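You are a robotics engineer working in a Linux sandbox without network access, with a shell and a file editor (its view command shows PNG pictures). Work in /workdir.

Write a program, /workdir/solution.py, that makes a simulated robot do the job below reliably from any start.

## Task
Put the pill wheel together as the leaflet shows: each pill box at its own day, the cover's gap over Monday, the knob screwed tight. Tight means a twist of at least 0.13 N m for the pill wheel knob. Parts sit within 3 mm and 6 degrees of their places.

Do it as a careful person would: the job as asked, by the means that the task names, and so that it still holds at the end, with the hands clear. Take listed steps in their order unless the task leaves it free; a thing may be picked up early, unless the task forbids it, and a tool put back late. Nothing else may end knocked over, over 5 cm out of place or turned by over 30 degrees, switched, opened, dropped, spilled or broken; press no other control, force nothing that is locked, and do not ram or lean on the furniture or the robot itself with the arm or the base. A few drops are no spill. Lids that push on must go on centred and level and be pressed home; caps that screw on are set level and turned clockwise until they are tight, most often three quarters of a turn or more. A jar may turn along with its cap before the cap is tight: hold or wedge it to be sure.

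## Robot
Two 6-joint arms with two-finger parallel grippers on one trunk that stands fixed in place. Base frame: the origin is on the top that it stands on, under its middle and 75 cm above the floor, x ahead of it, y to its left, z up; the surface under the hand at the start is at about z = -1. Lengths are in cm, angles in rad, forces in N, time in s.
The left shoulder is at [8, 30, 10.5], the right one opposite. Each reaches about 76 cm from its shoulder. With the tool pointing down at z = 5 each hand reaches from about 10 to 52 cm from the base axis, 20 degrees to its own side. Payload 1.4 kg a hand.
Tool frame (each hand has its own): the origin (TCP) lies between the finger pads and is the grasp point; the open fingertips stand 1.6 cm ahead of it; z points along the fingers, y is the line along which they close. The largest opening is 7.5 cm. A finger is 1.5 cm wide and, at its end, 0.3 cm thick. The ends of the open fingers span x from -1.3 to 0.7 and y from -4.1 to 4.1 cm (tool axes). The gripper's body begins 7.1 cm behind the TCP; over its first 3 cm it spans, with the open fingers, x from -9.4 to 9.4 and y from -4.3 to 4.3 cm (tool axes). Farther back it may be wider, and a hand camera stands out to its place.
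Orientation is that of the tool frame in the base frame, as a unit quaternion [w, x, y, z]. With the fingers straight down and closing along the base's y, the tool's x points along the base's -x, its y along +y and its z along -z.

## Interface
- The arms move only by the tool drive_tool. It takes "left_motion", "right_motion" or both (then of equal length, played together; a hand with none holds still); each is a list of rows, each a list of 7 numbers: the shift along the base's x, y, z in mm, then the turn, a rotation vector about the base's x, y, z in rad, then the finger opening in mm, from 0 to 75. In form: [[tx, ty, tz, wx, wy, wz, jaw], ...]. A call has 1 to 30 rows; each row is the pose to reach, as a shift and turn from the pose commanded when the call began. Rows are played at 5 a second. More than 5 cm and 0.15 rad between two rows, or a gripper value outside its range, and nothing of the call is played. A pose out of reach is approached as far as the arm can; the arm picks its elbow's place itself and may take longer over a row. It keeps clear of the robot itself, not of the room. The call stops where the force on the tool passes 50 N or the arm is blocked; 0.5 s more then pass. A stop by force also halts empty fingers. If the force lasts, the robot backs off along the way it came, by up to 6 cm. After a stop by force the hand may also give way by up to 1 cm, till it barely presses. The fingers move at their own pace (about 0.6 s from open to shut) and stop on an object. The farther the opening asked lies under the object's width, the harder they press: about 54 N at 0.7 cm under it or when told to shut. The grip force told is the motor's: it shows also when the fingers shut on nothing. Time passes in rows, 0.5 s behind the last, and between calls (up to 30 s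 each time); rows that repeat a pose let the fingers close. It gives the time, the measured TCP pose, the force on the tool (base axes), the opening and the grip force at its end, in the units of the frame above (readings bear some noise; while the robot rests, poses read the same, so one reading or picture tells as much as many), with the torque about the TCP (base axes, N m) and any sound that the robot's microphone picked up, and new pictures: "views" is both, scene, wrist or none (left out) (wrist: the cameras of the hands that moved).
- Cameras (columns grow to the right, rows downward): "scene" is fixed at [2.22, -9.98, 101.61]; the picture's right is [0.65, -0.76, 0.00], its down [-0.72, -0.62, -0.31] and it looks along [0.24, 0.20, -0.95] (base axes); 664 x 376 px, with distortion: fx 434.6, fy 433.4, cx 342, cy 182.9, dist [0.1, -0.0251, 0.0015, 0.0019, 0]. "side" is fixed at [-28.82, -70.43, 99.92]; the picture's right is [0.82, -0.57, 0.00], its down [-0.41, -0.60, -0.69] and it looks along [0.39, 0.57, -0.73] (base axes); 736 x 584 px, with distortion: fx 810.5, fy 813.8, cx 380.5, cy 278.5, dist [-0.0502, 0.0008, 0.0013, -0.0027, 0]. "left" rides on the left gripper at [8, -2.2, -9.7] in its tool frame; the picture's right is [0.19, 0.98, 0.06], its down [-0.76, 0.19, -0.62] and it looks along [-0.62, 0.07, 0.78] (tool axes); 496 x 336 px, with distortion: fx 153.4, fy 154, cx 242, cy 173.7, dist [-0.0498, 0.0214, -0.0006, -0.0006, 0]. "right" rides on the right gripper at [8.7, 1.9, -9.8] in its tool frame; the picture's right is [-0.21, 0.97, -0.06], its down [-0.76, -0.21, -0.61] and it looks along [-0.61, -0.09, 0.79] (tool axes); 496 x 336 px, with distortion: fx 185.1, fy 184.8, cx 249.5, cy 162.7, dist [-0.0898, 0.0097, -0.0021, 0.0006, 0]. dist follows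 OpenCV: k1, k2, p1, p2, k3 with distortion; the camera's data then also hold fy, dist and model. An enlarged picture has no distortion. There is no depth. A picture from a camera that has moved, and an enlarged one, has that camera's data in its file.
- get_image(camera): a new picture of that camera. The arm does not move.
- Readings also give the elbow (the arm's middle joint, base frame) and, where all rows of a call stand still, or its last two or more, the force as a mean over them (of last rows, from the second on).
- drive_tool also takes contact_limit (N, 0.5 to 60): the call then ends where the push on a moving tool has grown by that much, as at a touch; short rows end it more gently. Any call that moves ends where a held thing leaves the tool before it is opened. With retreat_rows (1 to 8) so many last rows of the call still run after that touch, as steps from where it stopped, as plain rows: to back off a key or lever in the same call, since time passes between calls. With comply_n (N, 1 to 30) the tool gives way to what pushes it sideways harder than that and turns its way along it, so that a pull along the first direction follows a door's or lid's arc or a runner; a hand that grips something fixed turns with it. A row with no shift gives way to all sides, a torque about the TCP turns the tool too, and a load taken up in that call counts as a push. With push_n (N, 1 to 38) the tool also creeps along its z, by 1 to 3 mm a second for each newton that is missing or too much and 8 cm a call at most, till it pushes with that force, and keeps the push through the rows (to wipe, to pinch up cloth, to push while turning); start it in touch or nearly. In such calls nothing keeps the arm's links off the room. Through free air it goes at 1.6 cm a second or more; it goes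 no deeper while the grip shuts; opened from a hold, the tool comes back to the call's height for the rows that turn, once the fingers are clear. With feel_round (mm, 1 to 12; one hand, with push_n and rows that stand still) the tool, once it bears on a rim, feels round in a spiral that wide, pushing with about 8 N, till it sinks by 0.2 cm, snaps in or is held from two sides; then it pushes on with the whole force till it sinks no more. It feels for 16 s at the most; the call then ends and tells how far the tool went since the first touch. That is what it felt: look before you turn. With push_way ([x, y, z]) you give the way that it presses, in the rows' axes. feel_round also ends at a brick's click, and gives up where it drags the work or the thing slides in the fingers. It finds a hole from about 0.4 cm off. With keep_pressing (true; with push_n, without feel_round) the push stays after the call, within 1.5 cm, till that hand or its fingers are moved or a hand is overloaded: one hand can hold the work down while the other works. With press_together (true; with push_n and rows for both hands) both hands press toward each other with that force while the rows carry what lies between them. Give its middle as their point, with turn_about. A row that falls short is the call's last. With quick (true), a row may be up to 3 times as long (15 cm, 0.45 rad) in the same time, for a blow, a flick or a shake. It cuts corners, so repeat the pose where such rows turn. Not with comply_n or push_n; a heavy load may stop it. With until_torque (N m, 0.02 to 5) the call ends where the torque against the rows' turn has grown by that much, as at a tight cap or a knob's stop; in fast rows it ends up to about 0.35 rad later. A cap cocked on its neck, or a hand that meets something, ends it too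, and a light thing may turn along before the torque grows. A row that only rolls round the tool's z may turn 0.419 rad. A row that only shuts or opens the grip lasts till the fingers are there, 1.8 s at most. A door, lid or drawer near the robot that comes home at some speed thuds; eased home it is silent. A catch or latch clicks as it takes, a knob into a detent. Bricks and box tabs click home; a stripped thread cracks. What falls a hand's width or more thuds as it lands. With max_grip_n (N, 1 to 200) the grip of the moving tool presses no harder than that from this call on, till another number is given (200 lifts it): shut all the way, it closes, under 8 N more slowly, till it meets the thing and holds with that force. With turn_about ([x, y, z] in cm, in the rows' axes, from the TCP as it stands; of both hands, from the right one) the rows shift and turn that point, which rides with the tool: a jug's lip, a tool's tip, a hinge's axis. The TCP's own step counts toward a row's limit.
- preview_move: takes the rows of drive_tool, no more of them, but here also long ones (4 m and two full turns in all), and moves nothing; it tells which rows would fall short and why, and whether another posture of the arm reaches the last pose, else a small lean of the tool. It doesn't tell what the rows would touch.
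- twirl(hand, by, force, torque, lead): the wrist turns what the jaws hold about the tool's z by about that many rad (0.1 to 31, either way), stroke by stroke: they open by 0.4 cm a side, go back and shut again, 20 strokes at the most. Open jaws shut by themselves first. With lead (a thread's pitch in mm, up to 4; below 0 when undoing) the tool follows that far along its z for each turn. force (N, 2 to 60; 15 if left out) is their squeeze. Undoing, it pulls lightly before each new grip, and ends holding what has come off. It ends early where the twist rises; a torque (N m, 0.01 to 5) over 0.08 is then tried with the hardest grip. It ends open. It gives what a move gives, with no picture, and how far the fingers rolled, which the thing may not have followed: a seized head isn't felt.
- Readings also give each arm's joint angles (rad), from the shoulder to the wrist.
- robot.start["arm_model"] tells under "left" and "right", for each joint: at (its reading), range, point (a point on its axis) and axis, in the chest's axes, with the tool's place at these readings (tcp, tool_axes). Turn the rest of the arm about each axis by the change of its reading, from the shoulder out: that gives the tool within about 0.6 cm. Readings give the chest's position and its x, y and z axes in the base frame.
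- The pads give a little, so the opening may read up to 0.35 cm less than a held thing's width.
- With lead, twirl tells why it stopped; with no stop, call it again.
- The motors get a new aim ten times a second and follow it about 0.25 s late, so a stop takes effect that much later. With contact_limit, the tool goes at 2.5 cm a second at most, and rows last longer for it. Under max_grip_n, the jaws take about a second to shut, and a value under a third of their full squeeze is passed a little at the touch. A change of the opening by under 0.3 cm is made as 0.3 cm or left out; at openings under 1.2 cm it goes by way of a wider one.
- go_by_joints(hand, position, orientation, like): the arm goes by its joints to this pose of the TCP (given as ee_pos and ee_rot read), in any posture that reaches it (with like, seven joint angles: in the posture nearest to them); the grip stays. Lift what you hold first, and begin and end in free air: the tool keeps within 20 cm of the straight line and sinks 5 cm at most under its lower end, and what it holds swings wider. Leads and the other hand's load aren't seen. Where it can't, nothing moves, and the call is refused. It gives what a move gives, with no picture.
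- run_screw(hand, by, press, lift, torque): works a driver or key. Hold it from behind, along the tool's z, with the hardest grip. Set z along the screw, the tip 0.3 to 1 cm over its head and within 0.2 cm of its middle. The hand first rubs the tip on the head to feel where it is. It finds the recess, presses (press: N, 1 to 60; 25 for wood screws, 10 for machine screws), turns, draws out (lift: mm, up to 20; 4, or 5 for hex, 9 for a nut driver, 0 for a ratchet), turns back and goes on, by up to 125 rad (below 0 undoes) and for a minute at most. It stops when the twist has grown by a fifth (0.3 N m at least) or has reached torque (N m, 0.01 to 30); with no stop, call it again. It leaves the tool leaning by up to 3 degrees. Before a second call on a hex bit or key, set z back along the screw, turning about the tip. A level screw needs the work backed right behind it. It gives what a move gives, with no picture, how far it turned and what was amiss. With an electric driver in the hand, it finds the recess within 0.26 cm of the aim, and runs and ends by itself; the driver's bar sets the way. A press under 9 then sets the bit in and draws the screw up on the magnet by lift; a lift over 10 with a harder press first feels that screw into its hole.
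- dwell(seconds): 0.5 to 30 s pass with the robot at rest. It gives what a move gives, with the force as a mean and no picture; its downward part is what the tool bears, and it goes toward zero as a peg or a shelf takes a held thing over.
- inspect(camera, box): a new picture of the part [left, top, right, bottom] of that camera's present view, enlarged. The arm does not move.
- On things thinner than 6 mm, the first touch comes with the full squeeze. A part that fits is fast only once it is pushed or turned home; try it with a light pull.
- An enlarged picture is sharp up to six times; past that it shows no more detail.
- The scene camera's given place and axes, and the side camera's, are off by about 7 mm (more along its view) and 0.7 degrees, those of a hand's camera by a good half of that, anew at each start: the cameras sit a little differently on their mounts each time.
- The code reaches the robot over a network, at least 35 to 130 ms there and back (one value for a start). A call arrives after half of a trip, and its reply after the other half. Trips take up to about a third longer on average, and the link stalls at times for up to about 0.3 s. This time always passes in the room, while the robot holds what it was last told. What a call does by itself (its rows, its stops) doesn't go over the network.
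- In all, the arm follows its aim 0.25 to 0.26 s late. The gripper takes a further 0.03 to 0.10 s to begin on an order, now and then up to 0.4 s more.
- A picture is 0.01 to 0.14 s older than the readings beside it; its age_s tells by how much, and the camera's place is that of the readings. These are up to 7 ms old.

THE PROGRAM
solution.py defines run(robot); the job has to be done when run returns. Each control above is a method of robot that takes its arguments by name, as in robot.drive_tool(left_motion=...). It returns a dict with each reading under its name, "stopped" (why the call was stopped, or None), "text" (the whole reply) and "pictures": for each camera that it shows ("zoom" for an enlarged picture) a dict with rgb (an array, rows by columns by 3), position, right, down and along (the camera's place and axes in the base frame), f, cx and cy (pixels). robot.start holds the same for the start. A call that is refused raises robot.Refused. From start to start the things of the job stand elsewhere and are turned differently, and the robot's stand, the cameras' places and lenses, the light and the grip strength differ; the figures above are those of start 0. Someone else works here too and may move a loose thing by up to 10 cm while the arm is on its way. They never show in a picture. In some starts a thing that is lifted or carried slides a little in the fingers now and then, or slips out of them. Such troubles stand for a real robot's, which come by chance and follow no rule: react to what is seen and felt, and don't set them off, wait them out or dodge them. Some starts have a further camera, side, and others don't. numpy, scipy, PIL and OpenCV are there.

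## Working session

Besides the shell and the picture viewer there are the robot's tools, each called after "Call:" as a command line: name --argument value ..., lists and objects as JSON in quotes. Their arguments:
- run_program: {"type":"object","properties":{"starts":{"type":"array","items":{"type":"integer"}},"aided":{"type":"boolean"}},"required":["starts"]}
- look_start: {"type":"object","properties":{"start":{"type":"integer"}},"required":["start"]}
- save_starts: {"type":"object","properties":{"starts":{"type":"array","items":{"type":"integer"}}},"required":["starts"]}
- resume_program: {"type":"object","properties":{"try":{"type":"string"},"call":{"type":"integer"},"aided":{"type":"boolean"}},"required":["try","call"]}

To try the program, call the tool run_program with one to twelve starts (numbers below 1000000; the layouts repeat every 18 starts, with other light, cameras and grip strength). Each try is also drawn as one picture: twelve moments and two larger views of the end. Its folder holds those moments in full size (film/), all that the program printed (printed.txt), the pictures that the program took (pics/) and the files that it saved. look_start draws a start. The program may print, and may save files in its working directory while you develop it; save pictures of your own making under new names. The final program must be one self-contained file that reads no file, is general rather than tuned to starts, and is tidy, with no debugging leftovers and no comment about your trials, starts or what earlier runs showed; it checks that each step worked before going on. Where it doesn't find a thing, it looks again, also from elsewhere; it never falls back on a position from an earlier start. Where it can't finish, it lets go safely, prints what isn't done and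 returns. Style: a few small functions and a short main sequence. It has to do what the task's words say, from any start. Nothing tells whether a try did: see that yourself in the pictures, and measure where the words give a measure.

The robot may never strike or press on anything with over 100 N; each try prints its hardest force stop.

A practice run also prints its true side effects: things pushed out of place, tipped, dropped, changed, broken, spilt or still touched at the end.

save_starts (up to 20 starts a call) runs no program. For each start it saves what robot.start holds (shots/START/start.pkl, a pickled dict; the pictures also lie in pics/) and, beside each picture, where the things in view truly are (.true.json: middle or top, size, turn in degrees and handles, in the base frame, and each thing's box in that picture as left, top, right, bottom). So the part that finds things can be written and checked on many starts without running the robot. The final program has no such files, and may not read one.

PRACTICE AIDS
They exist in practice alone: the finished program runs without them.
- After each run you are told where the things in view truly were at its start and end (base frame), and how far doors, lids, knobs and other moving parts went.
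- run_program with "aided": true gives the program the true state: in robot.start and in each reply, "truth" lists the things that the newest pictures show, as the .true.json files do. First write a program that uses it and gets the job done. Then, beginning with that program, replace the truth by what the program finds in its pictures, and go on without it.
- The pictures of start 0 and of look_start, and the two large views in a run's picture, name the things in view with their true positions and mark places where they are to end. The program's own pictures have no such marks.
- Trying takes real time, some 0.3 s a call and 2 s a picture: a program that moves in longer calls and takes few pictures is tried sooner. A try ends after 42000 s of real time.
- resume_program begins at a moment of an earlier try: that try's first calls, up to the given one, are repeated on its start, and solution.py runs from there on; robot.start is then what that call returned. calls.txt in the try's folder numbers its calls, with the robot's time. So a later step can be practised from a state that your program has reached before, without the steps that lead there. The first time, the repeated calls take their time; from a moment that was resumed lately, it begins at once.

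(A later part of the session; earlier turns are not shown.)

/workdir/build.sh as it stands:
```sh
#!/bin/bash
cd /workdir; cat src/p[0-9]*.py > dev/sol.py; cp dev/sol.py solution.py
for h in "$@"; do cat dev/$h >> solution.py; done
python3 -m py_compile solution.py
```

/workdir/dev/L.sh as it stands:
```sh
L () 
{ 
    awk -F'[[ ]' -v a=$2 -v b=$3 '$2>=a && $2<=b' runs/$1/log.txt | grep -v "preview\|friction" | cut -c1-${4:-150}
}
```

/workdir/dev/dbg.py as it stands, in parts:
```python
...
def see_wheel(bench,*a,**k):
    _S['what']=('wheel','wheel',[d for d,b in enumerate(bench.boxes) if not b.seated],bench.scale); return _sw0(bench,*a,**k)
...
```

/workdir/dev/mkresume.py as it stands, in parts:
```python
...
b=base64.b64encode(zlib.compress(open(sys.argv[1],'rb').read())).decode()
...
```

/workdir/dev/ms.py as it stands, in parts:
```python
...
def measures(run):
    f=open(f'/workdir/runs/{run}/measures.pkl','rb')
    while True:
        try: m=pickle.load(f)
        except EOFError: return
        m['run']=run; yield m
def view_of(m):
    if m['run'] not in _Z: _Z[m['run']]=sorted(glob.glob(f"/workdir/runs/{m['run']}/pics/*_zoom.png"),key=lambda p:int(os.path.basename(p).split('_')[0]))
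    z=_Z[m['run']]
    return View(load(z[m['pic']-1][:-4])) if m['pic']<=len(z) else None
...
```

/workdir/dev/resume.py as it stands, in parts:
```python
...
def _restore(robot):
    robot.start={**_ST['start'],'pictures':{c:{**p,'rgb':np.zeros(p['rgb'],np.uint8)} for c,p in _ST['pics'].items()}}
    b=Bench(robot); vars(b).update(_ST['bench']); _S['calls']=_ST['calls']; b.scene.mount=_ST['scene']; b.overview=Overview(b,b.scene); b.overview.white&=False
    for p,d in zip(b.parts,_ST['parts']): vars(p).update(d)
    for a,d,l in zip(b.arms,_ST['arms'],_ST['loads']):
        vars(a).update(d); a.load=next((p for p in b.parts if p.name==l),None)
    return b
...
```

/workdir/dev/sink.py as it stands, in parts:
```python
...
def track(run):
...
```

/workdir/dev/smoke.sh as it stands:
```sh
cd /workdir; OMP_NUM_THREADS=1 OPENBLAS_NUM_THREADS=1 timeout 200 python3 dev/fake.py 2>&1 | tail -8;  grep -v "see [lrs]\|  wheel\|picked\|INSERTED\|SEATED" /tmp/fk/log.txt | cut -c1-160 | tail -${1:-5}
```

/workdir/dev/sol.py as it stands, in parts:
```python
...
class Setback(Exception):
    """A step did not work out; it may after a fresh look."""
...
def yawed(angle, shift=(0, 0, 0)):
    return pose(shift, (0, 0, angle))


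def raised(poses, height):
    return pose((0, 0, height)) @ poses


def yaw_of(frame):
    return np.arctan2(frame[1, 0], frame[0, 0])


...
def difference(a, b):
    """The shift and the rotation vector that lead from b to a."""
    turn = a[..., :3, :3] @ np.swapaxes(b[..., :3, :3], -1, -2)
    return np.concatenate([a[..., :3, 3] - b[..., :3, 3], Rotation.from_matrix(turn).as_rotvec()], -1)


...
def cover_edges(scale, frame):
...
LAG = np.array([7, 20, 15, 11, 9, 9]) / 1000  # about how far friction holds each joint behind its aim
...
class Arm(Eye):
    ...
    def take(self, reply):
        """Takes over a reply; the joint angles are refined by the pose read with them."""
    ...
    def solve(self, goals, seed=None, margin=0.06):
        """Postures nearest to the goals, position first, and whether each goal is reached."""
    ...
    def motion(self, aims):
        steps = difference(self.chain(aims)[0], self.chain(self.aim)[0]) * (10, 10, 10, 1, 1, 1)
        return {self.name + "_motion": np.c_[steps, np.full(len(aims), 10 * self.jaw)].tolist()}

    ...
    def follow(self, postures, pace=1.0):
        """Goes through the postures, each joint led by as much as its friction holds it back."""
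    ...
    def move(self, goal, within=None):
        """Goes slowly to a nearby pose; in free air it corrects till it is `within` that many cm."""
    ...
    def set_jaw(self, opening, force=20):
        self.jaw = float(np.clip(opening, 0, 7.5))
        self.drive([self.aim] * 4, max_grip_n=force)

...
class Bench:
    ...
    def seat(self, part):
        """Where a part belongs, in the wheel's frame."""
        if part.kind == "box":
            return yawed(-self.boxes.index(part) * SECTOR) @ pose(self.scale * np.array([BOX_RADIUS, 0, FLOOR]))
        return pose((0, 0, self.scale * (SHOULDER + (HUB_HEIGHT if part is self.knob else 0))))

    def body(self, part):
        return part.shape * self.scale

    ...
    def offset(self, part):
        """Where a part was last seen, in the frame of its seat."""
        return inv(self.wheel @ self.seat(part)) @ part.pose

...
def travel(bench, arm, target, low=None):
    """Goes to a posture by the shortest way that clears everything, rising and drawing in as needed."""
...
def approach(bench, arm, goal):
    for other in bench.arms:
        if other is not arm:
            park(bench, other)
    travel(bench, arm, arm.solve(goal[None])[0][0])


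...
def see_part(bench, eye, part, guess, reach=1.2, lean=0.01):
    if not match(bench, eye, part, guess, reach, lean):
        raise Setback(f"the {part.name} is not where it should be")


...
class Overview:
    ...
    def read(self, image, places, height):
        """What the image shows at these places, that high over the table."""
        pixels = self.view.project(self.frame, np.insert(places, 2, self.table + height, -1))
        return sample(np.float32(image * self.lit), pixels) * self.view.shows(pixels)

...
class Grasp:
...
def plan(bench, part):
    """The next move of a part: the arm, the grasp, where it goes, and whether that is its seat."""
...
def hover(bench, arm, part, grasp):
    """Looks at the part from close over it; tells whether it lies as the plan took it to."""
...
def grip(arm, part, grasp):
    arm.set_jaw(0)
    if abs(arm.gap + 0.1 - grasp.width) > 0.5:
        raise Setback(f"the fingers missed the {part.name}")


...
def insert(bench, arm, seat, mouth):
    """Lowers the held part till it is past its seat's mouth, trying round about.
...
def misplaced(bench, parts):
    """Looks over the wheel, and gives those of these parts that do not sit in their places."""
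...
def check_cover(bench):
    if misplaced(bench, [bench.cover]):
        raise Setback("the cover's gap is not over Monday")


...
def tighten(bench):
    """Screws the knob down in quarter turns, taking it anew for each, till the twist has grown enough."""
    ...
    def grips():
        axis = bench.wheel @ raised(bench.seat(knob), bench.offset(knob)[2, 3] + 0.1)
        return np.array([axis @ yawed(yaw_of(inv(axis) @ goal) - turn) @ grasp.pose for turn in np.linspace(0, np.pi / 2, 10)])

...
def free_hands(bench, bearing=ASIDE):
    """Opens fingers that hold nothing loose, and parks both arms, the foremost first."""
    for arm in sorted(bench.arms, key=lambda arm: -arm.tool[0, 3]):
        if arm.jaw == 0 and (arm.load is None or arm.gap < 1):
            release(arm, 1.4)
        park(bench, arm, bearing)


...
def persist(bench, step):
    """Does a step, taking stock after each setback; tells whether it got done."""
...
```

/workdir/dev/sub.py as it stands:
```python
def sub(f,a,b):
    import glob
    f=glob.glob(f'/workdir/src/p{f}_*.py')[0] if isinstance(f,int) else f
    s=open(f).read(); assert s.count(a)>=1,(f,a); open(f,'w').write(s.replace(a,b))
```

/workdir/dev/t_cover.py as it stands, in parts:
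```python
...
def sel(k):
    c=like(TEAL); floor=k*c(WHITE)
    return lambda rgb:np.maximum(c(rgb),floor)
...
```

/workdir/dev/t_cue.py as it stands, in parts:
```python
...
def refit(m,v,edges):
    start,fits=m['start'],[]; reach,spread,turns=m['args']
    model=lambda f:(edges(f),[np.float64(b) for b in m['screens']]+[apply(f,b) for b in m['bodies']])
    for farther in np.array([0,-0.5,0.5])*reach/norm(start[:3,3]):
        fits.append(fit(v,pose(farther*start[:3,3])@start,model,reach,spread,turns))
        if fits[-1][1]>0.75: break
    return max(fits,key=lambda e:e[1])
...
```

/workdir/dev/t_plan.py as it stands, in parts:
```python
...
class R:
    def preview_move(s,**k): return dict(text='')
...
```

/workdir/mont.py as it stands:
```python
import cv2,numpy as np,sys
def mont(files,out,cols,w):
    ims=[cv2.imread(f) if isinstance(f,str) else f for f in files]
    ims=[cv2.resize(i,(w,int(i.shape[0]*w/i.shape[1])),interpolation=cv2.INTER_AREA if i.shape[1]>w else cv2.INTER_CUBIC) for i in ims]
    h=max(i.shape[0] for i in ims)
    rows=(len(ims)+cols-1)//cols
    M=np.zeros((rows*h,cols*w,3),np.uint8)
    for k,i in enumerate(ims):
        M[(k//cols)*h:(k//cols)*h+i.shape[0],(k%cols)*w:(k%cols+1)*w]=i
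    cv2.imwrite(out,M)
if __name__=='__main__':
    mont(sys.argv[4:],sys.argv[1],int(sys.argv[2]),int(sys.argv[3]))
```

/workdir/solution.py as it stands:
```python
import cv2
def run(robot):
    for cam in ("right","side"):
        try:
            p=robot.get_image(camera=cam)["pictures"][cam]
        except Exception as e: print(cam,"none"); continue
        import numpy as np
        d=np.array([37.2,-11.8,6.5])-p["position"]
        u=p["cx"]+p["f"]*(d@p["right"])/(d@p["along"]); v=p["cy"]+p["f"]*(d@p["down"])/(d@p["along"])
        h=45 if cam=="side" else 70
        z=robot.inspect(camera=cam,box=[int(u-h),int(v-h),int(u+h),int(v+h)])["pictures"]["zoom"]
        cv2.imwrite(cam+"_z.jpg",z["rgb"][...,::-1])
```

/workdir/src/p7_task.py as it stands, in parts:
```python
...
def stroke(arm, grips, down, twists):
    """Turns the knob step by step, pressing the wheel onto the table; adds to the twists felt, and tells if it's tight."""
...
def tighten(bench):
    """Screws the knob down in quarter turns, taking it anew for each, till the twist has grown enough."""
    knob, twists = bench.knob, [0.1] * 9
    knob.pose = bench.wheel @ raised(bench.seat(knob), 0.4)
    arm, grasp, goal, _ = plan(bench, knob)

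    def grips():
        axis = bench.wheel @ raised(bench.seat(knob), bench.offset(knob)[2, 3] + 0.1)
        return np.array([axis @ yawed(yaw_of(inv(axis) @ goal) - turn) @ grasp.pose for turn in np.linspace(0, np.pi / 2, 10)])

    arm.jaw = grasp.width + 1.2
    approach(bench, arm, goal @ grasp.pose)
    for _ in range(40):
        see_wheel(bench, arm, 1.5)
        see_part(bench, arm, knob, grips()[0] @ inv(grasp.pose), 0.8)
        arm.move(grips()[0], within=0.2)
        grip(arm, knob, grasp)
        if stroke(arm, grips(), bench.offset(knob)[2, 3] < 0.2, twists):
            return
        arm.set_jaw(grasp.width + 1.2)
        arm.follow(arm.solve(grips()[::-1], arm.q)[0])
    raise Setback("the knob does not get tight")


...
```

```bash
cd /workdir && ./build.sh && python3 mont.py v/a.jpg 2 640 runs/050_start351/*_z.jpg; python3 - <<'EOF'
import sys; sys.path.insert(0,'dev')
from sink import *
T=track('runs/049_start351')
for c in sorted(T):
    if 690<=c<=733: print(c,np.round((T[c][0]@[0,0,1.6,1])[:3]*10,1),np.round(np.degrees(T[c][0][:2,2]),1),end=' | ' if c%2 else '\n')
EOF
```

```text
691 [ 378.8 -113.4   65.6] [0.1 0.1] | 692 [ 377.4 -113.9   64.5] [-0.1  0. ]
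693 [ 378.  -114.5   64. ] [0.9 0.3] | 694 [ 377.5 -113.8   63.5] [0.3 0.1]
695 [ 377.8 -113.9   63.7] [1.  0.2] | 696 [ 377.4 -113.6   63.3] [ 0.3 -0.1]
697 [ 377.8 -113.1   63.7] [1.  0.1] | 698 [ 377.8 -113.4   63.7] [ 1.  -0.1]
699 [ 378.1 -113.2   63.5] [ 1.  -0.2] | 700 [ 378.  -113.    63.3] [ 1.1 -0.3]
701 [ 378.2 -113.4   63.2] [ 1.1 -0.3] | 702 [ 378.2 -113.7   63.5] [ 0.1 -0.7]
703 [ 377.2 -113.5   64. ] [-0.2 -0.8] | 704 [ 378.6 -114.8   65.6] [ 0.2 -0.6]
707 [ 376.9 -113.7   63.3] [-0.4 -0.1] | 708 [ 376.6 -113.9   60.4] [-0.8 -0.3]
709 [ 377.4 -114.1   60.4] [0.3 0.3] | 710 [ 377.2 -114.1   59.7] [-0.1 -0. ]
711 [ 377.5 -114.2   60.1] [0.4 0.2] | 712 [ 377.2 -113.7   59.9] [0. 0.]
713 [ 377.2 -113.4   60. ] [0.4 0.1] | 714 [ 377.8 -113.6   59.9] [0.3 0.1]
715 [ 377.8 -113.    59.7] [0.3 0.1] | 716 [ 377.8 -113.1   59.9] [0.4 0.1]
717 [ 378.  -113.1   59.7] [ 0.4 -0.1] | 718 [ 377.7 -112.9   60.6] [-0.8 -0.6]
719 [ 377.5 -113.    61.8] [-1.  -0.6] | 720 [ 378.7 -114.    63.9] [-0.4 -0.4]
723 [ 377.2 -113.    64.2] [-0.3  0.1] | 724 [ 377.  -112.9   64.4] [-0.1  0.3]
725 [ 378.6 -114.6   63.5] [ 0.7 -0. ] | 726 [ 378.  -113.9   63.2] [0.5 0. ]
727 [ 378.5 -114.4   63.7] [1.1 0.1] | 728 [ 378.1 -114.    63. ] [ 0.7 -0.1]
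729 [ 378.4 -114.1   63.6] [1.2 0.1] | 730 [ 378.5 -114.2   63.4] [1.3 0.1]
731 [ 377.9 -113.2   61.8] [1.7 0.4] | 732 [ 377.4 -112.5   62.9] [1.9 0.4]
733 [ 377.4 -112.5   62.9] [1.9 0.4] | 
```

View /workdir/v/a.jpg

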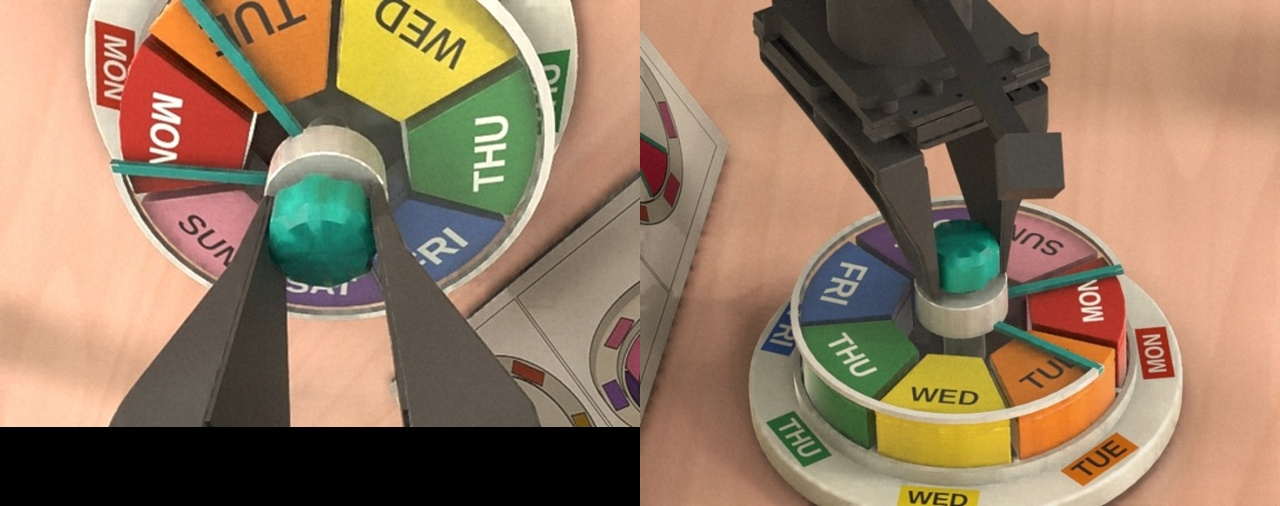

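```bash
cd /workdir && ls -t dev | head -12 && sed -n '/^def fit/,$p' src/p2_vision.py && cat dev/e4.py dev/mkresume.py | head -50
```

```text
sol.py
sink.py
e5.py
lows.py
t_cover.py
e4.py
t_re.py
dbg.py
t_lid2.py
t_lid.py
t_sharp.py
resume.py
def fit(view, guess, model, reach, spread, turns=(0,)):
    """Fits a model to a picture; gives its pose in the camera's frame and the share of edges found.

    model(frame) gives the edge groups and the bodies that may hide them; spread is how far
    the guess may be off along and about its own axes.
    """
    start = frame = rough_fit(view, guess, model, reach, turns)
    change, stiffness = np.zeros(6), np.diag(np.asarray(spread, float) ** -2)
    for width in (0.45, 0.35, 0.25, 0.17, 0.12, 0.08, 0.06):
        width = max(2.0, width * view.focal / frame[2, 3])
        groups = [(points, normals, *find_edges(view, pixels, normals, cue, width))
                  for points, pixels, normals, cue in visible_edges(view, frame, *model(frame))]
        if not groups:
            return guess, 0.0
        points, normals, targets, clarity = map(np.concatenate, zip(*groups))

        def misses(x):
            return ((view.project(start @ pose(x[:3], x[3:]), points) - targets) * normals).sum(1)

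        for tolerance in np.maximum(0.6, width / np.array([2, 3, 4])):
            miss = misses(change)
            slopes = np.array([(misses(change + 1e-5 * axis) - miss) / 1e-5 for axis in np.eye(6)])
            weighted = slopes * clarity / (tolerance + miss ** 2 / tolerance) ** 2
            change -= np.linalg.solve(weighted @ slopes.T + stiffness, weighted @ miss + stiffness @ change)
        frame = start @ pose(change[:3], change[3:])
    return frame, ((clarity > 0.3) & (abs(misses(change)) < width / 2)).sum() / max(len(points), 25)


def best_fit(view, guess, models, reach, spread, turns=(0,)):
    """Like fit; where that finds few edges, it starts again from nearer and farther off, and with the next model."""
    fits = []
    for model, farther in product(models, np.array([0, -0.5, 0.5]) * reach / norm(guess[:3, 3])):
        fits.append(fit(view, pose(farther * guess[:3, 3]) @ guess, model, reach, spread, turns))
        if fits[-1][1] > 0.75:
            break
    return max(fits, key=lambda entry: entry[1])

def _run(robot):
    now=robot.start; b=_restore(robot); _S['calls']=128
    p=b.boxes[1]
    for a in b.arms: a.take(now); a.aim=a.reading
    b.arms[1].aim_known=False
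    a=b.arms[0]; a.jaw,a.load=0,p; a.aim=a.reading+np.array([-9.2,13.9,12.7,-11.3,-21.9,2.9])/1000
    place=yawed(np.radians(-120),(26,52,b.table))
    a.hold=min((inv(g.pose) for g in grasps(b,p)),key=lambda h:norm(difference(a.tool@h,place)[3:]))
    place=a.tool@a.hold; place=yawed(yaw_of(place),place[:3,3]+(0,0,.1)); LOG(V(place[:3,3]))
    set_down(b,a,place)
    free_hands(b)
    for i,o in enumerate(overviews(b)):
        if o.eye is not b.scene: cv2.imwrite(f'x{i:02d}.jpg',np.uint8(o.view.rgb[...,::-1]))
    p.pose=pose((4,-3,0))@p.pose@yawed(1)
    print(persist(b,partial(install,part=p)))
    persist(b,free_hands)
import sys,base64,zlib
b=base64.b64encode(zlib.compress(open(sys.argv[1],'rb').read())).decode()
open('/workdir/dev/resume.py','w').write(f'''
import base64 as _b64, zlib as _zl
_ST=_pk.loads(_zl.decompress(_b64.b64decode("{b}")))
def _restore(robot):
    robot.start={{**_ST['start'],'pictures':{{c:{{**p,'rgb':np.zeros(p['rgb'],np.uint8)}} for c,p in _ST['pics'].items()}}}}
    b=Bench(robot); vars(b).update(_ST['bench']); _S['calls']=_ST['calls']; b.scene.mount=_ST['scene']; b.overview=Overview(b,b.scene); b.overview.white&=False
    for p,d in zip(b.parts,_ST['parts']): vars(p).update(d)
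    for a,d,l in zip(b.arms,_ST['arms'],_ST['loads']):
        vars(a).update(d); a.load=next((p for p in b.parts if p.name==l),None)
    return b
_run=lambda robot: _go(_restore(robot))
''')
```

```bash
cd /workdir && cat dev/t_cover.py; diff -r src /tmp/src_049 && echo same; cmp solution.py dev/sol.py && echo built
```

```text
from t_re import *
def sel(k):
    c=like(TEAL); floor=k*c(WHITE)
    return lambda rgb:np.maximum(c(rgb),floor)
def bars(m,v,f,e):
    model=(e(f)[:2],[np.float64(b) for b in m['screens']]+[apply(f,b) for b in m['bodies']])
    reach=max(2.0,.06*v.focal/f[2,3]); A=[np.zeros(0,bool)]
    for _,px,n,cue in visible_edges(v,f,*model):
        t,cl=find_edges(v,px,n,cue,reach); A.append((cl>.3)&(abs(((t-px)*n).sum(1))<reach/2))
    A=np.concatenate(A); return A.sum(),len(A)
def job(run):
    out=[]
    for m in measures(run):
        if m['what'][1]!='cover' or m['share']<.5: continue
        v=view_of(m)
        if v is None: continue
        cue=sel(1.0); e=lambda f:cover_edges(m['what'][3],f,cue)
        if len(m['args'][2])<20: m['args']=(*m['args'][:2],np.arange(-.42,.43,.06))
        f,s=refit(m,v,e)
        out.append(dict(run=run,call=m['call'],eye=m['eye'],old=m['share'],s=s,yaw=np.degrees(yaw_of(inv(m['found'])@f)),d=norm(difference(f,m['found'])[:3])*10,bars=bars(m,v,f,e),reach=m['args'][0]))
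    return out
if __name__=='__main__':
    cv2.setNumThreads(1)
    R=sorted(os.path.basename(p) for g in('030','039','041','046') for p in glob.glob(f'/workdir/runs/{g}_*'))
    with Pool(2) as p: out=sum(p.map(job,R,1),[])
    pickle.dump(out,open('/tmp/cover.pkl','wb')); print(len(out))
    for k in('old','s'): print(k,np.round(np.percentile([o[k] for o in out],[0,1,5,25,50]),2))
    print('visible',np.percentile([o['bars'][1] for o in out],[0,1,5,25,50]),'bar share',np.round(np.percentile([o['bars'][0]/max(1,o['bars'][1]) for o in out],[0,1,5,25,50]),2))
    for o in out:
        if abs(o['yaw'])>.7 or o['s']<.66 or o['d']>1 or o['bars'][0]<.35*o['bars'][1]: print(o['run'][9:],o['call'],o['eye'][0],f"{o['old']:.2f}>{o['s']:.2f} d{o['d']:.1f} y{o['yaw']:.1f}",*o['bars'],end=' | ')
same
built
```

```bash
cd /workdir && cat > dev/t_cover2.py <<'EOF'
from t_cover import *
import time
def job(run):
    out=[]
    for m in measures(run):
        if m['what'][1]!='cover' or m['share']<.5 or len(m['args'][2])>20: continue
        v=view_of(m)
        if v is None: continue
        cue=sel(1.0); e=lambda f:cover_edges(m['what'][3],f,cue)
        m['args']=(*m['args'][:2],np.arange(-np.pi,np.pi+.01,.06)); t=time.time()
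        f,s=refit(m,v,e)
        out.append(dict(run=run,call=m['call'],old=m['share'],s=s,yaw=np.degrees(yaw_of(inv(m['found'])@f)),d=norm(difference(f,m['found'])[:3])*10,t=time.time()-t))
    return out
if __name__=='__main__':
    cv2.setNumThreads(1)
    R=sorted(os.path.basename(p) for g in('046','048','049') for p in glob.glob(f'/workdir/runs/{g}_*'))
    with Pool(2) as p: out=sum(p.map(job,R,1),[])
    print(len(out),np.mean([o['t'] for o in out]))
    for o in out:
        if abs(o['yaw'])>.7 or o['s']<.66 or o['d']>1: print(o['run'][9:],o['call'],f"{o['old']:.2f}>{o['s']:.2f} d{o['d']:.1f} y{o['yaw']:.1f}",end=' | ')
EOF
cd dev && OMP_NUM_THREADS=1 OPENBLAS_NUM_THREADS=1 timeout 560 python3 t_cover2.py
```

```text
multiprocessing.pool.RemoteTraceback: 
"""
Traceback (most recent call last):
  File "/workdir/dev/t_cover2.py", line 11, in job
    f,s=refit(m,v,e)
        ~~~~~^^^^^^^
  File "/workdir/dev/t_cue.py", line 8, in refit
    fits.append(fit(v,pose(farther*start[:3,3])@start,model,reach,spread,turns))
                ~~~^^^^^^^^^^^^^^^^^^^^^^^^^^^^^^^^^^^^^^^^^^^^^^^^^^^^^^^^^^^^
  File "/workdir/dev/sol.py", line 357, in fit
    start = frame = rough_fit(view, guess, model, reach, turns)
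                    ~~~~~~~~~^^^^^^^^^^^^^^^^^^^^^^^^^^^^^^^^^^
  File "/workdir/dev/sol.py", line 341, in rough_fit
    for _, pixels, normals, cue in visible_edges(view, turned, *model(turned)):
                                                                ~~~~~^^^^^^^^
  File "/workdir/dev/t_cue.py", line 6, in <lambda>
    model=lambda f:(edges(f),[np.float64(b) for b in m['screens']]+[apply(f,b) for b in m['bodies']])
                    ~~~~~^^^
  File "/workdir/dev/t_cover2.py", line 9, in <lambda>
    cue=sel(1.0); e=lambda f:cover_edges(m['what'][3],f,cue)
                             ~~~~~~~~~~~^^^^^^^^^^^^^^^^^^^^
TypeError: cover_edges() takes 2 positional arguments but 3 were given
"""

The above exception was the direct cause of the following exception:

Traceback (most recent call last):
  File "/workdir/dev/t_cover2.py", line 17, in <module>
    with Pool(2) as p: out=sum(p.map(job,R,1),[])
                               ~~~~~^^^^^^^^^
TypeError: cover_edges() takes 2 positional arguments but 3 were given
```

```bash
cd /workdir/dev && sed -i "s/cover_edges(m\['what'\]\[3\],f,cue)/cover_edges(m['what'][3],f)/" t_cover2.py && OMP_NUM_THREADS=1 OPENBLAS_NUM_THREADS=1 timeout 560 python3 t_cover2.py 2>&1 | tail -5
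```

```text
325 2.621615508886484
332 465 0.80>0.95 d0.1 y-13.6 | 332 860 0.63>0.82 d0.4 y-14.7 | 332 863 0.73>0.93 d0.0 y-14.5 | 336 392 0.66>0.65 d1.4 y-0.3 | 343 613 0.56>0.55 d0.0 y-0.1 | 343 616 0.64>0.62 d0.1 y0.1 | 343 630 0.63>0.62 d0.0 y0.0 | 347 349 0.63>0.63 d0.0 y-0.0 | 347 353 0.62>0.62 d0.0 y-0.0 | 355 572 0.64>0.64 d0.0 y0.0 | 355 575 0.61>0.61 d0.0 y0.0 | 355 585 0.66>0.66 d0.0 y0.0 | 361 506 0.65>0.65 d0.0 y-0.0 | 361 509 0.61>0.61 d0.0 y0.0 | 361 512 0.56>0.55 d0.0 y-0.0 | 361 523 0.64>0.64 d0.0 y-0.0 | 
```

```bash
cd /workdir && PYTHONPATH=dev:$PYTHONPATH python3 - <<'EOF'
from sub import sub
sub(4,'"cover": (max(swing, 0.42), 0.06)','"cover": (np.pi, 0.06)')
sub(7,'''def check_cover(bench):
    if misplaced(bench, [bench.cover]):
        raise Setback("the cover's gap is not over Monday")


''','')
sub(7,'''    def grips():
        axis = bench.wheel @ raised(bench.seat(knob), bench.offset(knob)[2, 3] + 0.1)
''','''    def grips():
        """The hand's poses through a stroke, high enough for the fingertips to stay off the cover's hub."""
        axis = bench.wheel @ raised(bench.seat(knob), max(0, bench.offset(knob)[2, 3]) + 0.4)
''')
sub(7,'''# ---------------------------------------------------------------- the job
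''','''def fasten(bench):
    """Tightens the knob; a cover that has turned along is turned back by its hub."""
    cover = bench.cover
    tighten(bench)
    free_hands(bench)
    if misplaced(bench, [cover]):
        arm, grasp, *_ = plan(bench, cover)
        if hover(bench, arm, cover, grasp):
            arm.move(cover.pose @ grasp.pose, within=0.15)
            grip(arm, cover, grasp)
            arm.move(cover.pose @ yawed(-yaw_of(bench.offset(cover))) @ grasp.pose)
        raise Setback("the cover has turned along with the knob")


# ---------------------------------------------------------------- the job
''')
sub(7,'''             "tightening the knob": tighten,
             "letting the knob go": free_hands,
             "checking that the cover has stayed": check_cover,
''','''             "tightening the knob": fasten,
''')
EOF
ls runs/049_start351/fit/state*.pkl | tail -2; python3 dev/mkresume.py $(ls runs/049_start351/fit/state*.pkl | tail -1)
cat > dev/e6.py <<'EOF'

def _run(robot):
    now=robot.start; b=_restore(robot); _S['calls']=735
    for a in b.arms: a.take(now); a.aim=a.reading; a.jaw=a.gap
    persist(b,take_stock)
    print(persist(b,fasten))
    persist(b,free_hands)
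EOF
./build.sh dbg.py resume.py e6.py
```

```text
runs/049_start351/fit/state410.pkl
runs/049_start351/fit/state414.pkl
```

Call:
resume_program --try "049_start351" --call 735

```text
start 351: the program ran to its end; ended at 1323 s after 81 calls; force stops 0; side effects: none; picture: runs/051_start351/film.png
truly, at the start (base frame, cm): pill wheel base middle [37.5, -11.9, 3.3], turned -83.0 degrees; monday pill box middle [34.3, 0.1, 1.1], turned 172.0 degrees; tuesday pill box middle [33.9, 15.5, 1.1], turned -74.0 degrees; wednesday pill box middle [38.0, -27.6, 1.1], turned 142.0 degrees; thursday pill box middle [26.4, -31.3, 1.1], turned 89.0 degrees; friday pill box middle [39.9, -44.6, 1.1], turned -75.0 degrees; saturday pill box middle [41.9, 5.4, 1.1], turned -10.0 degrees; sunday pill box middle [19.9, -1.7, 1.1], turned 88.0 degrees; pill wheel cover middle [21.4, -47.3, 0.3], turned 54.0 degrees; pill wheel knob middle [27.8, 15.1, 0.5], turned 131.0 degrees; coaster middle [62.5, 27.3, -0.3], turned -71.0 degrees; pill wheel leaflet middle [60.3, -8.6, 12.7], turned -97.0 degrees; medicine box middle [61.7, -55.9, 0.7], turned -102.0 degrees
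truly, at the end (base frame, cm): pill wheel base middle [37.2, -11.8, 3.3], turned -83.0 degrees; monday pill box middle [32.5, -12.3, 2.7], turned -174.0 degrees; tuesday pill box middle [33.8, -8.5, 2.7], turned 135.0 degrees; wednesday pill box middle [37.7, -7.2, 2.7], turned 83.0 degrees; thursday pill box middle [41.2, -9.4, 2.7], turned 32.0 degrees; friday pill box middle [41.7, -13.4, 2.7], turned -19.0 degrees; saturday pill box middle [38.8, -16.3, 2.7], turned -71.0 degrees; sunday pill box middle [34.8, -15.8, 2.7], turned -122.0 degrees; pill wheel cover middle [37.6, -11.9, 5.2], turned -172.0 degrees; pill wheel knob middle [37.2, -11.8, 7.1], turned -60.0 degrees
Looking again: the cover has turned along with the knob.
True
```

```bash
cd /workdir && ./build.sh && grep -v "  wheel\|preview" runs/051_start351/log.txt | cut -c1-140; awk '$1>=772 && $1<=784' runs/051_start351/joints.txt | cut -c1-150; . dev/L.sh; L 049_start361 262 382 | grep -v "  wheel\|preview\|picked" | cut -c1-150 | head -34
```

```text
[739 1152s] friction left (-6 -10 -18 -10 -7 -12 6 10 18 10 7 12)
[741 1156s] friction right (-4 -10 -15 -15 -7 -11 4 10 15 15 7 11)
[747 1165s] SURVEY wheel (38.0 -11.4) (-83.1) dia (17.88)
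[748 1165s] PLAN knob right from (38.0 -11.4 6.1) lean (0) w (3.1) to (38.0 -11.4 7.9) True
[752 1179s]   see r kno 0.88 d (0.6 0.5 -8.7 0.2 0.7 16.5) seat (-0.7 -0.5 -1.5 -0.1 -0.6 1.3)
[759 1191s] STROKE gap 3.0 True (0.44) True
[767 1209s]   see r cov 0.90 d (-0.1 0.1 0.4 0.2 -0.5 -24.1) seat (0.1 -0.1 0.4 -0.2 0.5 -24.1)
[770 1215s]   see r cov 0.92 d (-0.3 0.1 0.3 0.3 -0.2 -24.2) seat (0.3 -0.1 0.3 -0.3 0.3 -24.2)
[770 1215s] MISPLACED ['cover'] (0.3 -0.1 0.3 -0.3 0.3 -24.2)
[771 1215s] PLAN cover right from (37.9 -11.3 4.2) lean (0) w (3.8) to (38.0 -11.3 4.2) True
[773 1224s]   see r cov 0.97 d (-0.9 -2.2 -0.2 -0.5 0.2 -0.2) seat (1.4 2.0 0.1 0.2 0.1 -24.4)
[785 1257s] friction left (-3 -12 -16 -11 -8 -6 3 12 16 11 8 6)
[787 1260s] friction right (-8 -11 -16 -12 -13 -13 8 11 16 12 13 13)
[793 1269s] SURVEY wheel (38.0 -11.4) (-83.2) dia (17.88)
[794 1269s] PLAN knob right from (38.0 -11.4 6.1) lean (0) w (3.1) to (38.0 -11.4 7.9) True
[798 1283s]   see r kno 0.87 d (0.7 0.6 -8.7 0.2 0.6 16.7) seat (-0.8 -0.5 -1.6 -0.4 -0.5 46.5)
[805 1294s] STROKE gap 3.0 True (0.48) True
[813 1313s]   see r cov 0.96 d (-0.2 -0.6 0.3 0.2 -0.7 0.9) seat (0.3 0.5 0.3 -0.2 0.7 0.9)
[813 1313s] MISPLACED [] (0.3 0.5 0.3 -0.2 0.7 0.9)
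[815 1323s] END real 221
772 r 15 moved (-270.6 379.6 -363.5 240.6 -138.4 1254.8) lead (-9.5 19.7 -14.9 9.6 -21.2 14.0) F (-7.2 -2.2 -3.0) (-0.03 -0.08 0.05)
774 r 11 moved (-0.1 0.7 154.2 -159.0 0.2 3.3) lead (-10.9 23.1 14.2 -8.9 -15.8 11.9) F (0.5 0.3 3.2) (-0.05 0.03 0.07)
775 r 3 moved (-3.0 8.8 -1.6 12.4 -0.4 -1.1) lead (-9.3 16.1 1.2 4.8 -17.1 -10.8) F (-5.1 -1.6 -0.8) (-0.07 -0.06 -0.06)
776 r 3 moved (0.3 -1.6 1.9 -5.3 -1.5 -2.4) lead (-3.3 -11.2 14.1 -15.0 -17.4 -8.7) F (2.5 1.9 0.2) (-0.03 0.01 -0.05)
777 r 4 moved (1.3 -0.2 0.0 -1.9 -5.3 -1.6) lead (-4.6 -11.0 14.1 -13.1 -12.1 -7.1) F (5.1 2.6 0.9) (-0.06 -0.01 -0.05)
779 r 28 moved (41.5 10.5 -16.2 3.5 -10.1 -375.0) lead (4.9 21.7 -22.8 13.6 -3.7 -13.3) F (-5.1 -2.0 -0.7) (-0.04 -0.01 -0.07)
780 r 4 moved (0.0 -0.0 -5.1 3.8 0.1 0.0) lead (4.9 21.7 -17.7 9.8 -3.9 -13.3) F (-6.7 -4.2 -2.8) (0.00 -0.02 -0.05)
781 r 9 moved (-1.8 0.0 -107.9 112.2 0.2 0.2) lead (-0.4 -15.2 -19.5 15.4 -1.7 1.3) F (-0.3 -0.5 -3.1) (0.05 -0.08 0.03)
782 r 12 moved (-514.4 -871.4 664.4 30.7 14.9 -4.2) lead (-18.5 0.1 13.0 9.2 3.7 -15.5) F (3.5 2.3 3.6) (0.07 -0.02 -0.04)
783 l 17 moved (1897.4 13.4 18.3 6.1 -14.4 -23.0) lead (2.5 8.5 4.2 6.9 4.2 0.3) F (-1.7 0.8 -1.1) (-0.05 -0.08 -0.01)
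784 l 6 moved (-53.9 -59.7 -49.1 -54.7 -48.9 -53.9) lead (-3.1 -10.3 -15.9 -6.3 -10.1 -5.1) F (0.6 -1.8 -2.4) (0.03 0.06 0.07)
[271 427s] LOWER Fri (6.0) (0.2 0.8 0.8 0.9 1.4 0.3) aim (0.0 -0.0) cam (2 -9 12) L (19)
[271 427s] INSERTED Friday box 21
[275 431s]   see l Fri 0.81* d (-2.6 -2.7 7.1 0.8 1.3 1.3) seat (-1.9 -2.1 6.2 1.6 2.8 1.6)
[276 431s] PLAN Friday box left from (46.0 24.0 1.5) lean (10) w (4.0) to (46.2 24.2 0.9) True
[278 435s]   see l Fri 0.78 d (-0.0 10.9 -7.5 10.2 1.8 -2.4) seat (-2.4 8.8 -1.2 11.8 4.9 -0.6)
[279 435s] PLAN Friday box left from (46.0 25.1 0.8) lean (10) w (4.0) to (46.2 24.2 0.9) True
[281 438s]   see l Fri 0.81* d (0.2 -10.3 7.1 -10.3 -1.5 2.5) seat (-1.8 -1.6 5.8 1.5 3.1 1.7)
[282 438s] PLAN Friday box left from (46.0 24.0 1.5) lean (0) w (4.0) to (46.2 24.2 0.9) True
[285 447s]   see l Fri 0.87 d (2.3 1.7 -5.9 1.0 -4.5 -1.6) seat (0.4 0.3 -0.1 2.7 -1.4 0.2)
[285 447s] SEATED Friday box (0.4 0.3 -0.1 2.7 -1.4 0.2)
[286 447s] PLAN Saturday box right from (37.6 -13.8 -0.7) lean (0) w (4.0) to (26.0 0.0 -0.7) False
[291 464s]   see r Sat 0.93 d (-3.4 0.3 -4.8 -0.2 -0.4 1.1) z (-0.48)
[293 466s]   see r Sat 0.86 d (-0.5 1.4 -0.1 -0.5 0.0 -0.0) z (-0.49)
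[297 472s]   see r Sat 0.93 d (0.4 -1.4 0.8 -0.2 0.4 0.3) z (0.59)
[302 482s]   see r Sat 0.99 d (-0.2 -0.2 -2.4 -0.5 -0.3 -0.1) z (-0.24)
[307 482s] PLAN Saturday box right from (26.0 -0.0 -0.9) lean (10) w (4.0) to (26.0 0.0 -0.7) False
[309 485s]   see r Sat 0.94 d (-1.5 -1.1 -0.8 0.2 0.3 0.0) z (-0.31)
[311 487s]   see r Sat 0.93 d (-0.7 1.6 0.6 0.3 -0.3 0.2) z (-0.25)
[315 493s]   see r Sat 0.99 d (-1.3 -0.2 -0.2 -0.0 0.7 0.1) z (0.84)
[320 501s]   see r Sat 0.90 d (-3.2 -0.4 -1.5 -0.2 -0.2 -0.7) z (-0.15)
[325 501s] PLAN Saturday box right from (25.7 -0.0 -0.8) lean (10) w (4.0) to (26.0 0.0 -0.7) False
[327 504s]   see r Sat 0.99 d (3.6 0.1 -1.5 -0.3 -0.4 -0.2) z (-0.30)
[329 507s]   see r Sat 0.99 d (1.3 -1.3 -0.3 -0.1 0.0 -0.3) z (-0.33)
[333 513s]   see r Sat 0.95 d (-0.5 0.2 0.2 0.7 0.4 0.3) z (0.77)
[338 520s]   see r Sat 1.00 d (0.8 -1.7 -2.4 -0.3 -0.3 0.2) z (-0.24)
[345 520s] PLAN Saturday box right from (26.1 -0.2 -0.9) lean (20) w (4.0) to (26.0 0.0 -0.7) False
[347 524s]   see r Sat 0.96 d (-4.5 -0.5 0.3 0.3 0.1 0.1) z (-0.21)
[349 526s]   see r Sat 0.97 d (-2.4 2.0 1.0 0.0 0.0 0.4) z (-0.11)
[353 533s]   see r Sat 0.98 d (0.1 -0.4 -0.9 0.1 0.8 -0.0) z (0.84)
[358 540s]   see r Sat 0.97 d (1.6 -0.7 -0.7 0.1 -0.5 -2.6) z (-0.07)
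[363 540s] PLAN Saturday box right from (26.2 -0.1 -0.8) lean (10) w (4.0) to (26.0 0.0 -0.7) False
[366 548s]   see r Sat 1.00* d (2.3 0.3 -1.3 -0.3 0.4 -0.3) z (-0.20)
[368 551s]   see r Sat 1.00* d (0.9 -1.5 -0.6 -0.0 0.1 -0.3) z (-0.26)
[373 559s]   see r Sat 0.84 d (0.1 -0.1 1.2 -1.0 -0.9 0.3) z (0.99)
```

```bash
cd /workdir && . dev/L.sh; grep preview runs/049_start361/log.txt | sed -n '1,200p' | awk '{c=substr($1,2)+0} c>=300 && c<=326' | cut -c1-330; echo; cat runs/04[689]*/log.txt | grep preview | grep -o "(row 1: [^;]*;.*" | sed -E 's/short by [^;]*;//; s/[0-9.]+/N/g; s/it does with.*/LEAN/; s/N(, N)*/N/g' | sort | uniq -c | sort -rn | head -14
```

```text
[303 482s] !! preview_move None ["left hand would fall short: row 1 (row 1: the arm would meet the robot's body; short by 45.6 cm and 1.501 rad; no clear posture reaches the last pose from here)"]
[304 482s] !! preview_move None ["left hand would fall short: row 1 (row 1: the arm would meet the robot's body; short by 45.3 cm and 1.501 rad; no clear posture reaches the last pose from here)"]
[305 482s] !! preview_move None ["left hand would fall short: row 1 (row 1: the arm would meet the robot's body; short by 45.6 cm and 1.501 rad; no clear posture reaches the last pose from here)"]
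[306 482s] !! preview_move None ["left hand would fall short: row 1 (row 1: the arm would meet the robot's body; short by 45.3 cm and 1.484 rad; no clear posture reaches the last pose from here; it does with the tool turned by [0.175, -0.175, 0.07] rad about the base axes)"]
[321 501s] !! preview_move None ["left hand would fall short: row 1 (row 1: the arm would meet the robot's body; short by 45.5 cm and 1.518 rad; no clear posture reaches the last pose from here; it does with the tool turned by [0.367, -0.367, 0.017] rad about the base axes)"]
[322 501s] !! preview_move None ["left hand would fall short: row 1 (row 1: the arm would meet the robot's body; short by 45.3 cm and 1.501 rad; no clear posture reaches the last pose from here)"]
[323 501s] !! preview_move None ["left hand would fall short: row 1 (row 1: the arm would meet the robot's body; short by 45.3 cm and 1.484 rad; no clear posture reaches the last pose from here; it does with the tool turned by [0.175, -0.192, 0.035] rad about the base axes)"]
[324 501s] !! preview_move None ["left hand would fall short: row 1 (row 1: the arm would meet the robot's body; short by 45.0 cm and 1.484 rad; no clear posture reaches the last pose from here; it does with the tool turned by [0.175, -0.192, 0.07] rad about the base axes)"]

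    197 (row N: the arm would meet the robot's body;  no clear posture reaches the last pose from here)"]
     96 (row N: the arm would meet the robot's body;  no clear posture reaches the last pose from here; LEAN
     62 (row N: the arm would meet the robot's body;  another posture of the arm reaches the last pose)"]
     48 (row N: joint N at its end (N is at the shoulder);  another posture of the arm reaches the last pose)']
     39 (row N: joint N at its end (N is at the shoulder);  no clear posture reaches the last pose from here)']
     28 (row N: joint N at its end (N is at the shoulder);  no clear posture reaches the last pose from here; LEAN
      1 (row N: the arm would meet the other arm;  no clear posture reaches the last pose from here; LEAN
      1 (row N: the arm would meet the other arm;  no clear posture reaches the last pose from here)']
```

```bash
cd /workdir && PYTHONPATH=dev:$PYTHONPATH python3 - <<'EOF'
from sub import sub
sub(3,'''        """Whether the tool can be at a pose without the arm meeting the robot's body."""
        verdict = self.robot.preview_move(**self.motion(self.solve(goal[None])[0] - self.bias + LAG))["text"]
        return "body" not in verdict or "no clear posture" not in verdict
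''','''        """Whether the tool can come down to a pose without the arm meeting the robot's body."""
        above, there = self.solve(np.array([raised(goal, HOVER), goal]))[0] - self.bias
        aims = np.array([*np.linspace(self.aim, above + LAG, 12), there + LAG, there - LAG])
        return "body" not in self.robot.preview_move(**self.motion(aims))["text"]
''')
sub(3,"SLOW = 0.12 ","HOVER = 4.0  # height from which a hand comes down to a part\nSLOW = 0.12 ")
sub(7,"raised(planned @ grasp.pose, 4.0)","raised(planned @ grasp.pose, HOVER)")
sub(4,"def travel(bench, arm, target, low=None):","def travel(bench, arm, target):")
EOF
./build.sh dbg.py; bash dev/smoke.sh 2 2>&1 | tail -4; ./build.sh dbg.py; rm -rf /tmp/src_052; cp -r src /tmp/src_052; for r in 046 048 049; do cat runs/${r}_*/log.txt | grep -c PLAN; done
```

```text
[2394 3609s] STROKE gap 3.3783241166572124 False (0.50) False
[2403 3622s] STROKE gap 3.3783241166572124 False (0.50) False
208
182
174
```

```bash
cd /workdir && grep -n -i -E "knob|stroke|torque" dev/fake.py | cut -c1-220; grep -m3 -B3 STROKE /tmp/fk/log.txt | cut -c1-150
```

```text
26:            b=B[-1];nxt=next((p for p in b.parts if not p.seated),b.knob)
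28:            if nxt is b.knob and b.knob.seated and not r[-1,6]: s.turns+=1
29:            s.o.update({n+'_ee_pos':a.tool[:3,3],n+'_ee_rot':[w,x,y,z],n+'_joint angles':np.insert(a.q,2,0),n+'_finger_gap':gap,n+'_torque':[0,0,.5 if s.turns>30 else .07],'t':s.o['t']+len(r)/5+.5})
[375 449s] PLAN knob right from (38.0 -10.9 6.7) lean (0) w (3.4) to (38.0 -10.9 8.5) True
[377 450s]   wheel 0.90 d (0.0 -0.0 0.0 0.0 -0.0 -0.0)
[378 450s]   see r kno 0.90 d (0.0 -0.0 0.0 0.0 0.0 0.0) seat (0.0 0.0 8.0 -0.0 0.0 0.0)
[384 460s] STROKE gap 3.3783241166572124 False (0.07 0.07 0.07) False
[387 466s]   wheel 0.90 d (0.0 0.0 0.0 0.0 0.0 0.0)
[388 466s]   see r kno 0.90 d (0.0 0.0 -1.4 -0.0 0.0 0.0) seat (-0.0 0.0 10.6 -0.0 -0.0 0.0)
[394 476s] STROKE gap 3.3783241166572124 False (0.07 0.07 0.07) False
[397 482s]   wheel 0.90 d (-0.0 0.0 0.0 -0.0 0.0 0.0)
[398 482s]   see r kno 0.90 d (0.0 0.0 -1.4 0.0 0.0 0.0) seat (-0.0 0.0 13.2 -0.0 -0.0 0.0)
[404 492s] STROKE gap 3.3783241166572124 False (0.07 0.07 0.07) False
```

```bash
cd /workdir && PYTHONPATH=dev:$PYTHONPATH python3 - <<'EOF'
from sub import sub
s=open('src/p7_task.py').read()
a=s.index("    def grips():"); b=s.index('    raise Setback("the knob does not get tight")')
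s=s[:a]+'''    def on_stud():
        axis = bench.wheel @ raised(bench.seat(knob), max(0, bench.offset(knob)[2, 3]))
        return axis @ yawed(yaw_of(inv(axis) @ goal))

    # The hand's poses through a stroke, high enough for the fingertips to stay off the cover's hub.
    quarter = np.array([yawed(-turn, (0, 0, 0.4)) @ grasp.pose for turn in np.linspace(0, np.pi / 2, 10)])
    arm.jaw = grasp.width + 1.2
    approach(bench, arm, goal @ grasp.pose)
    for _ in range(40):
        see_wheel(bench, arm, 1.5)
        see_part(bench, arm, knob, on_stud(), 0.8)
        grips = on_stud() @ quarter
        arm.move(grips[0], within=0.2)
        grip(arm, knob, grasp)
        if stroke(arm, grips, bench.offset(knob)[2, 3] < 0.2, twists):
            return
        arm.set_jaw(grasp.width + 1.2)
        arm.follow(arm.solve(grips[::-1], arm.q)[0])
'''+s[b:]
open('src/p7_task.py','w').write(s)
EOF
./build.sh dbg.py; bash dev/smoke.sh 2 2>&1 | tail -4; ./build.sh dbg.py; rm -rf /tmp/src_052; cp -r src /tmp/src_052
```

```text
Looking again: the right arm was stopped: test.
The pill wheel is put together.
[433 533s] MISPLACED [] (0.0 0.0 0.0 0.0 0.0 0.0)
[435 539s] END real 91
```

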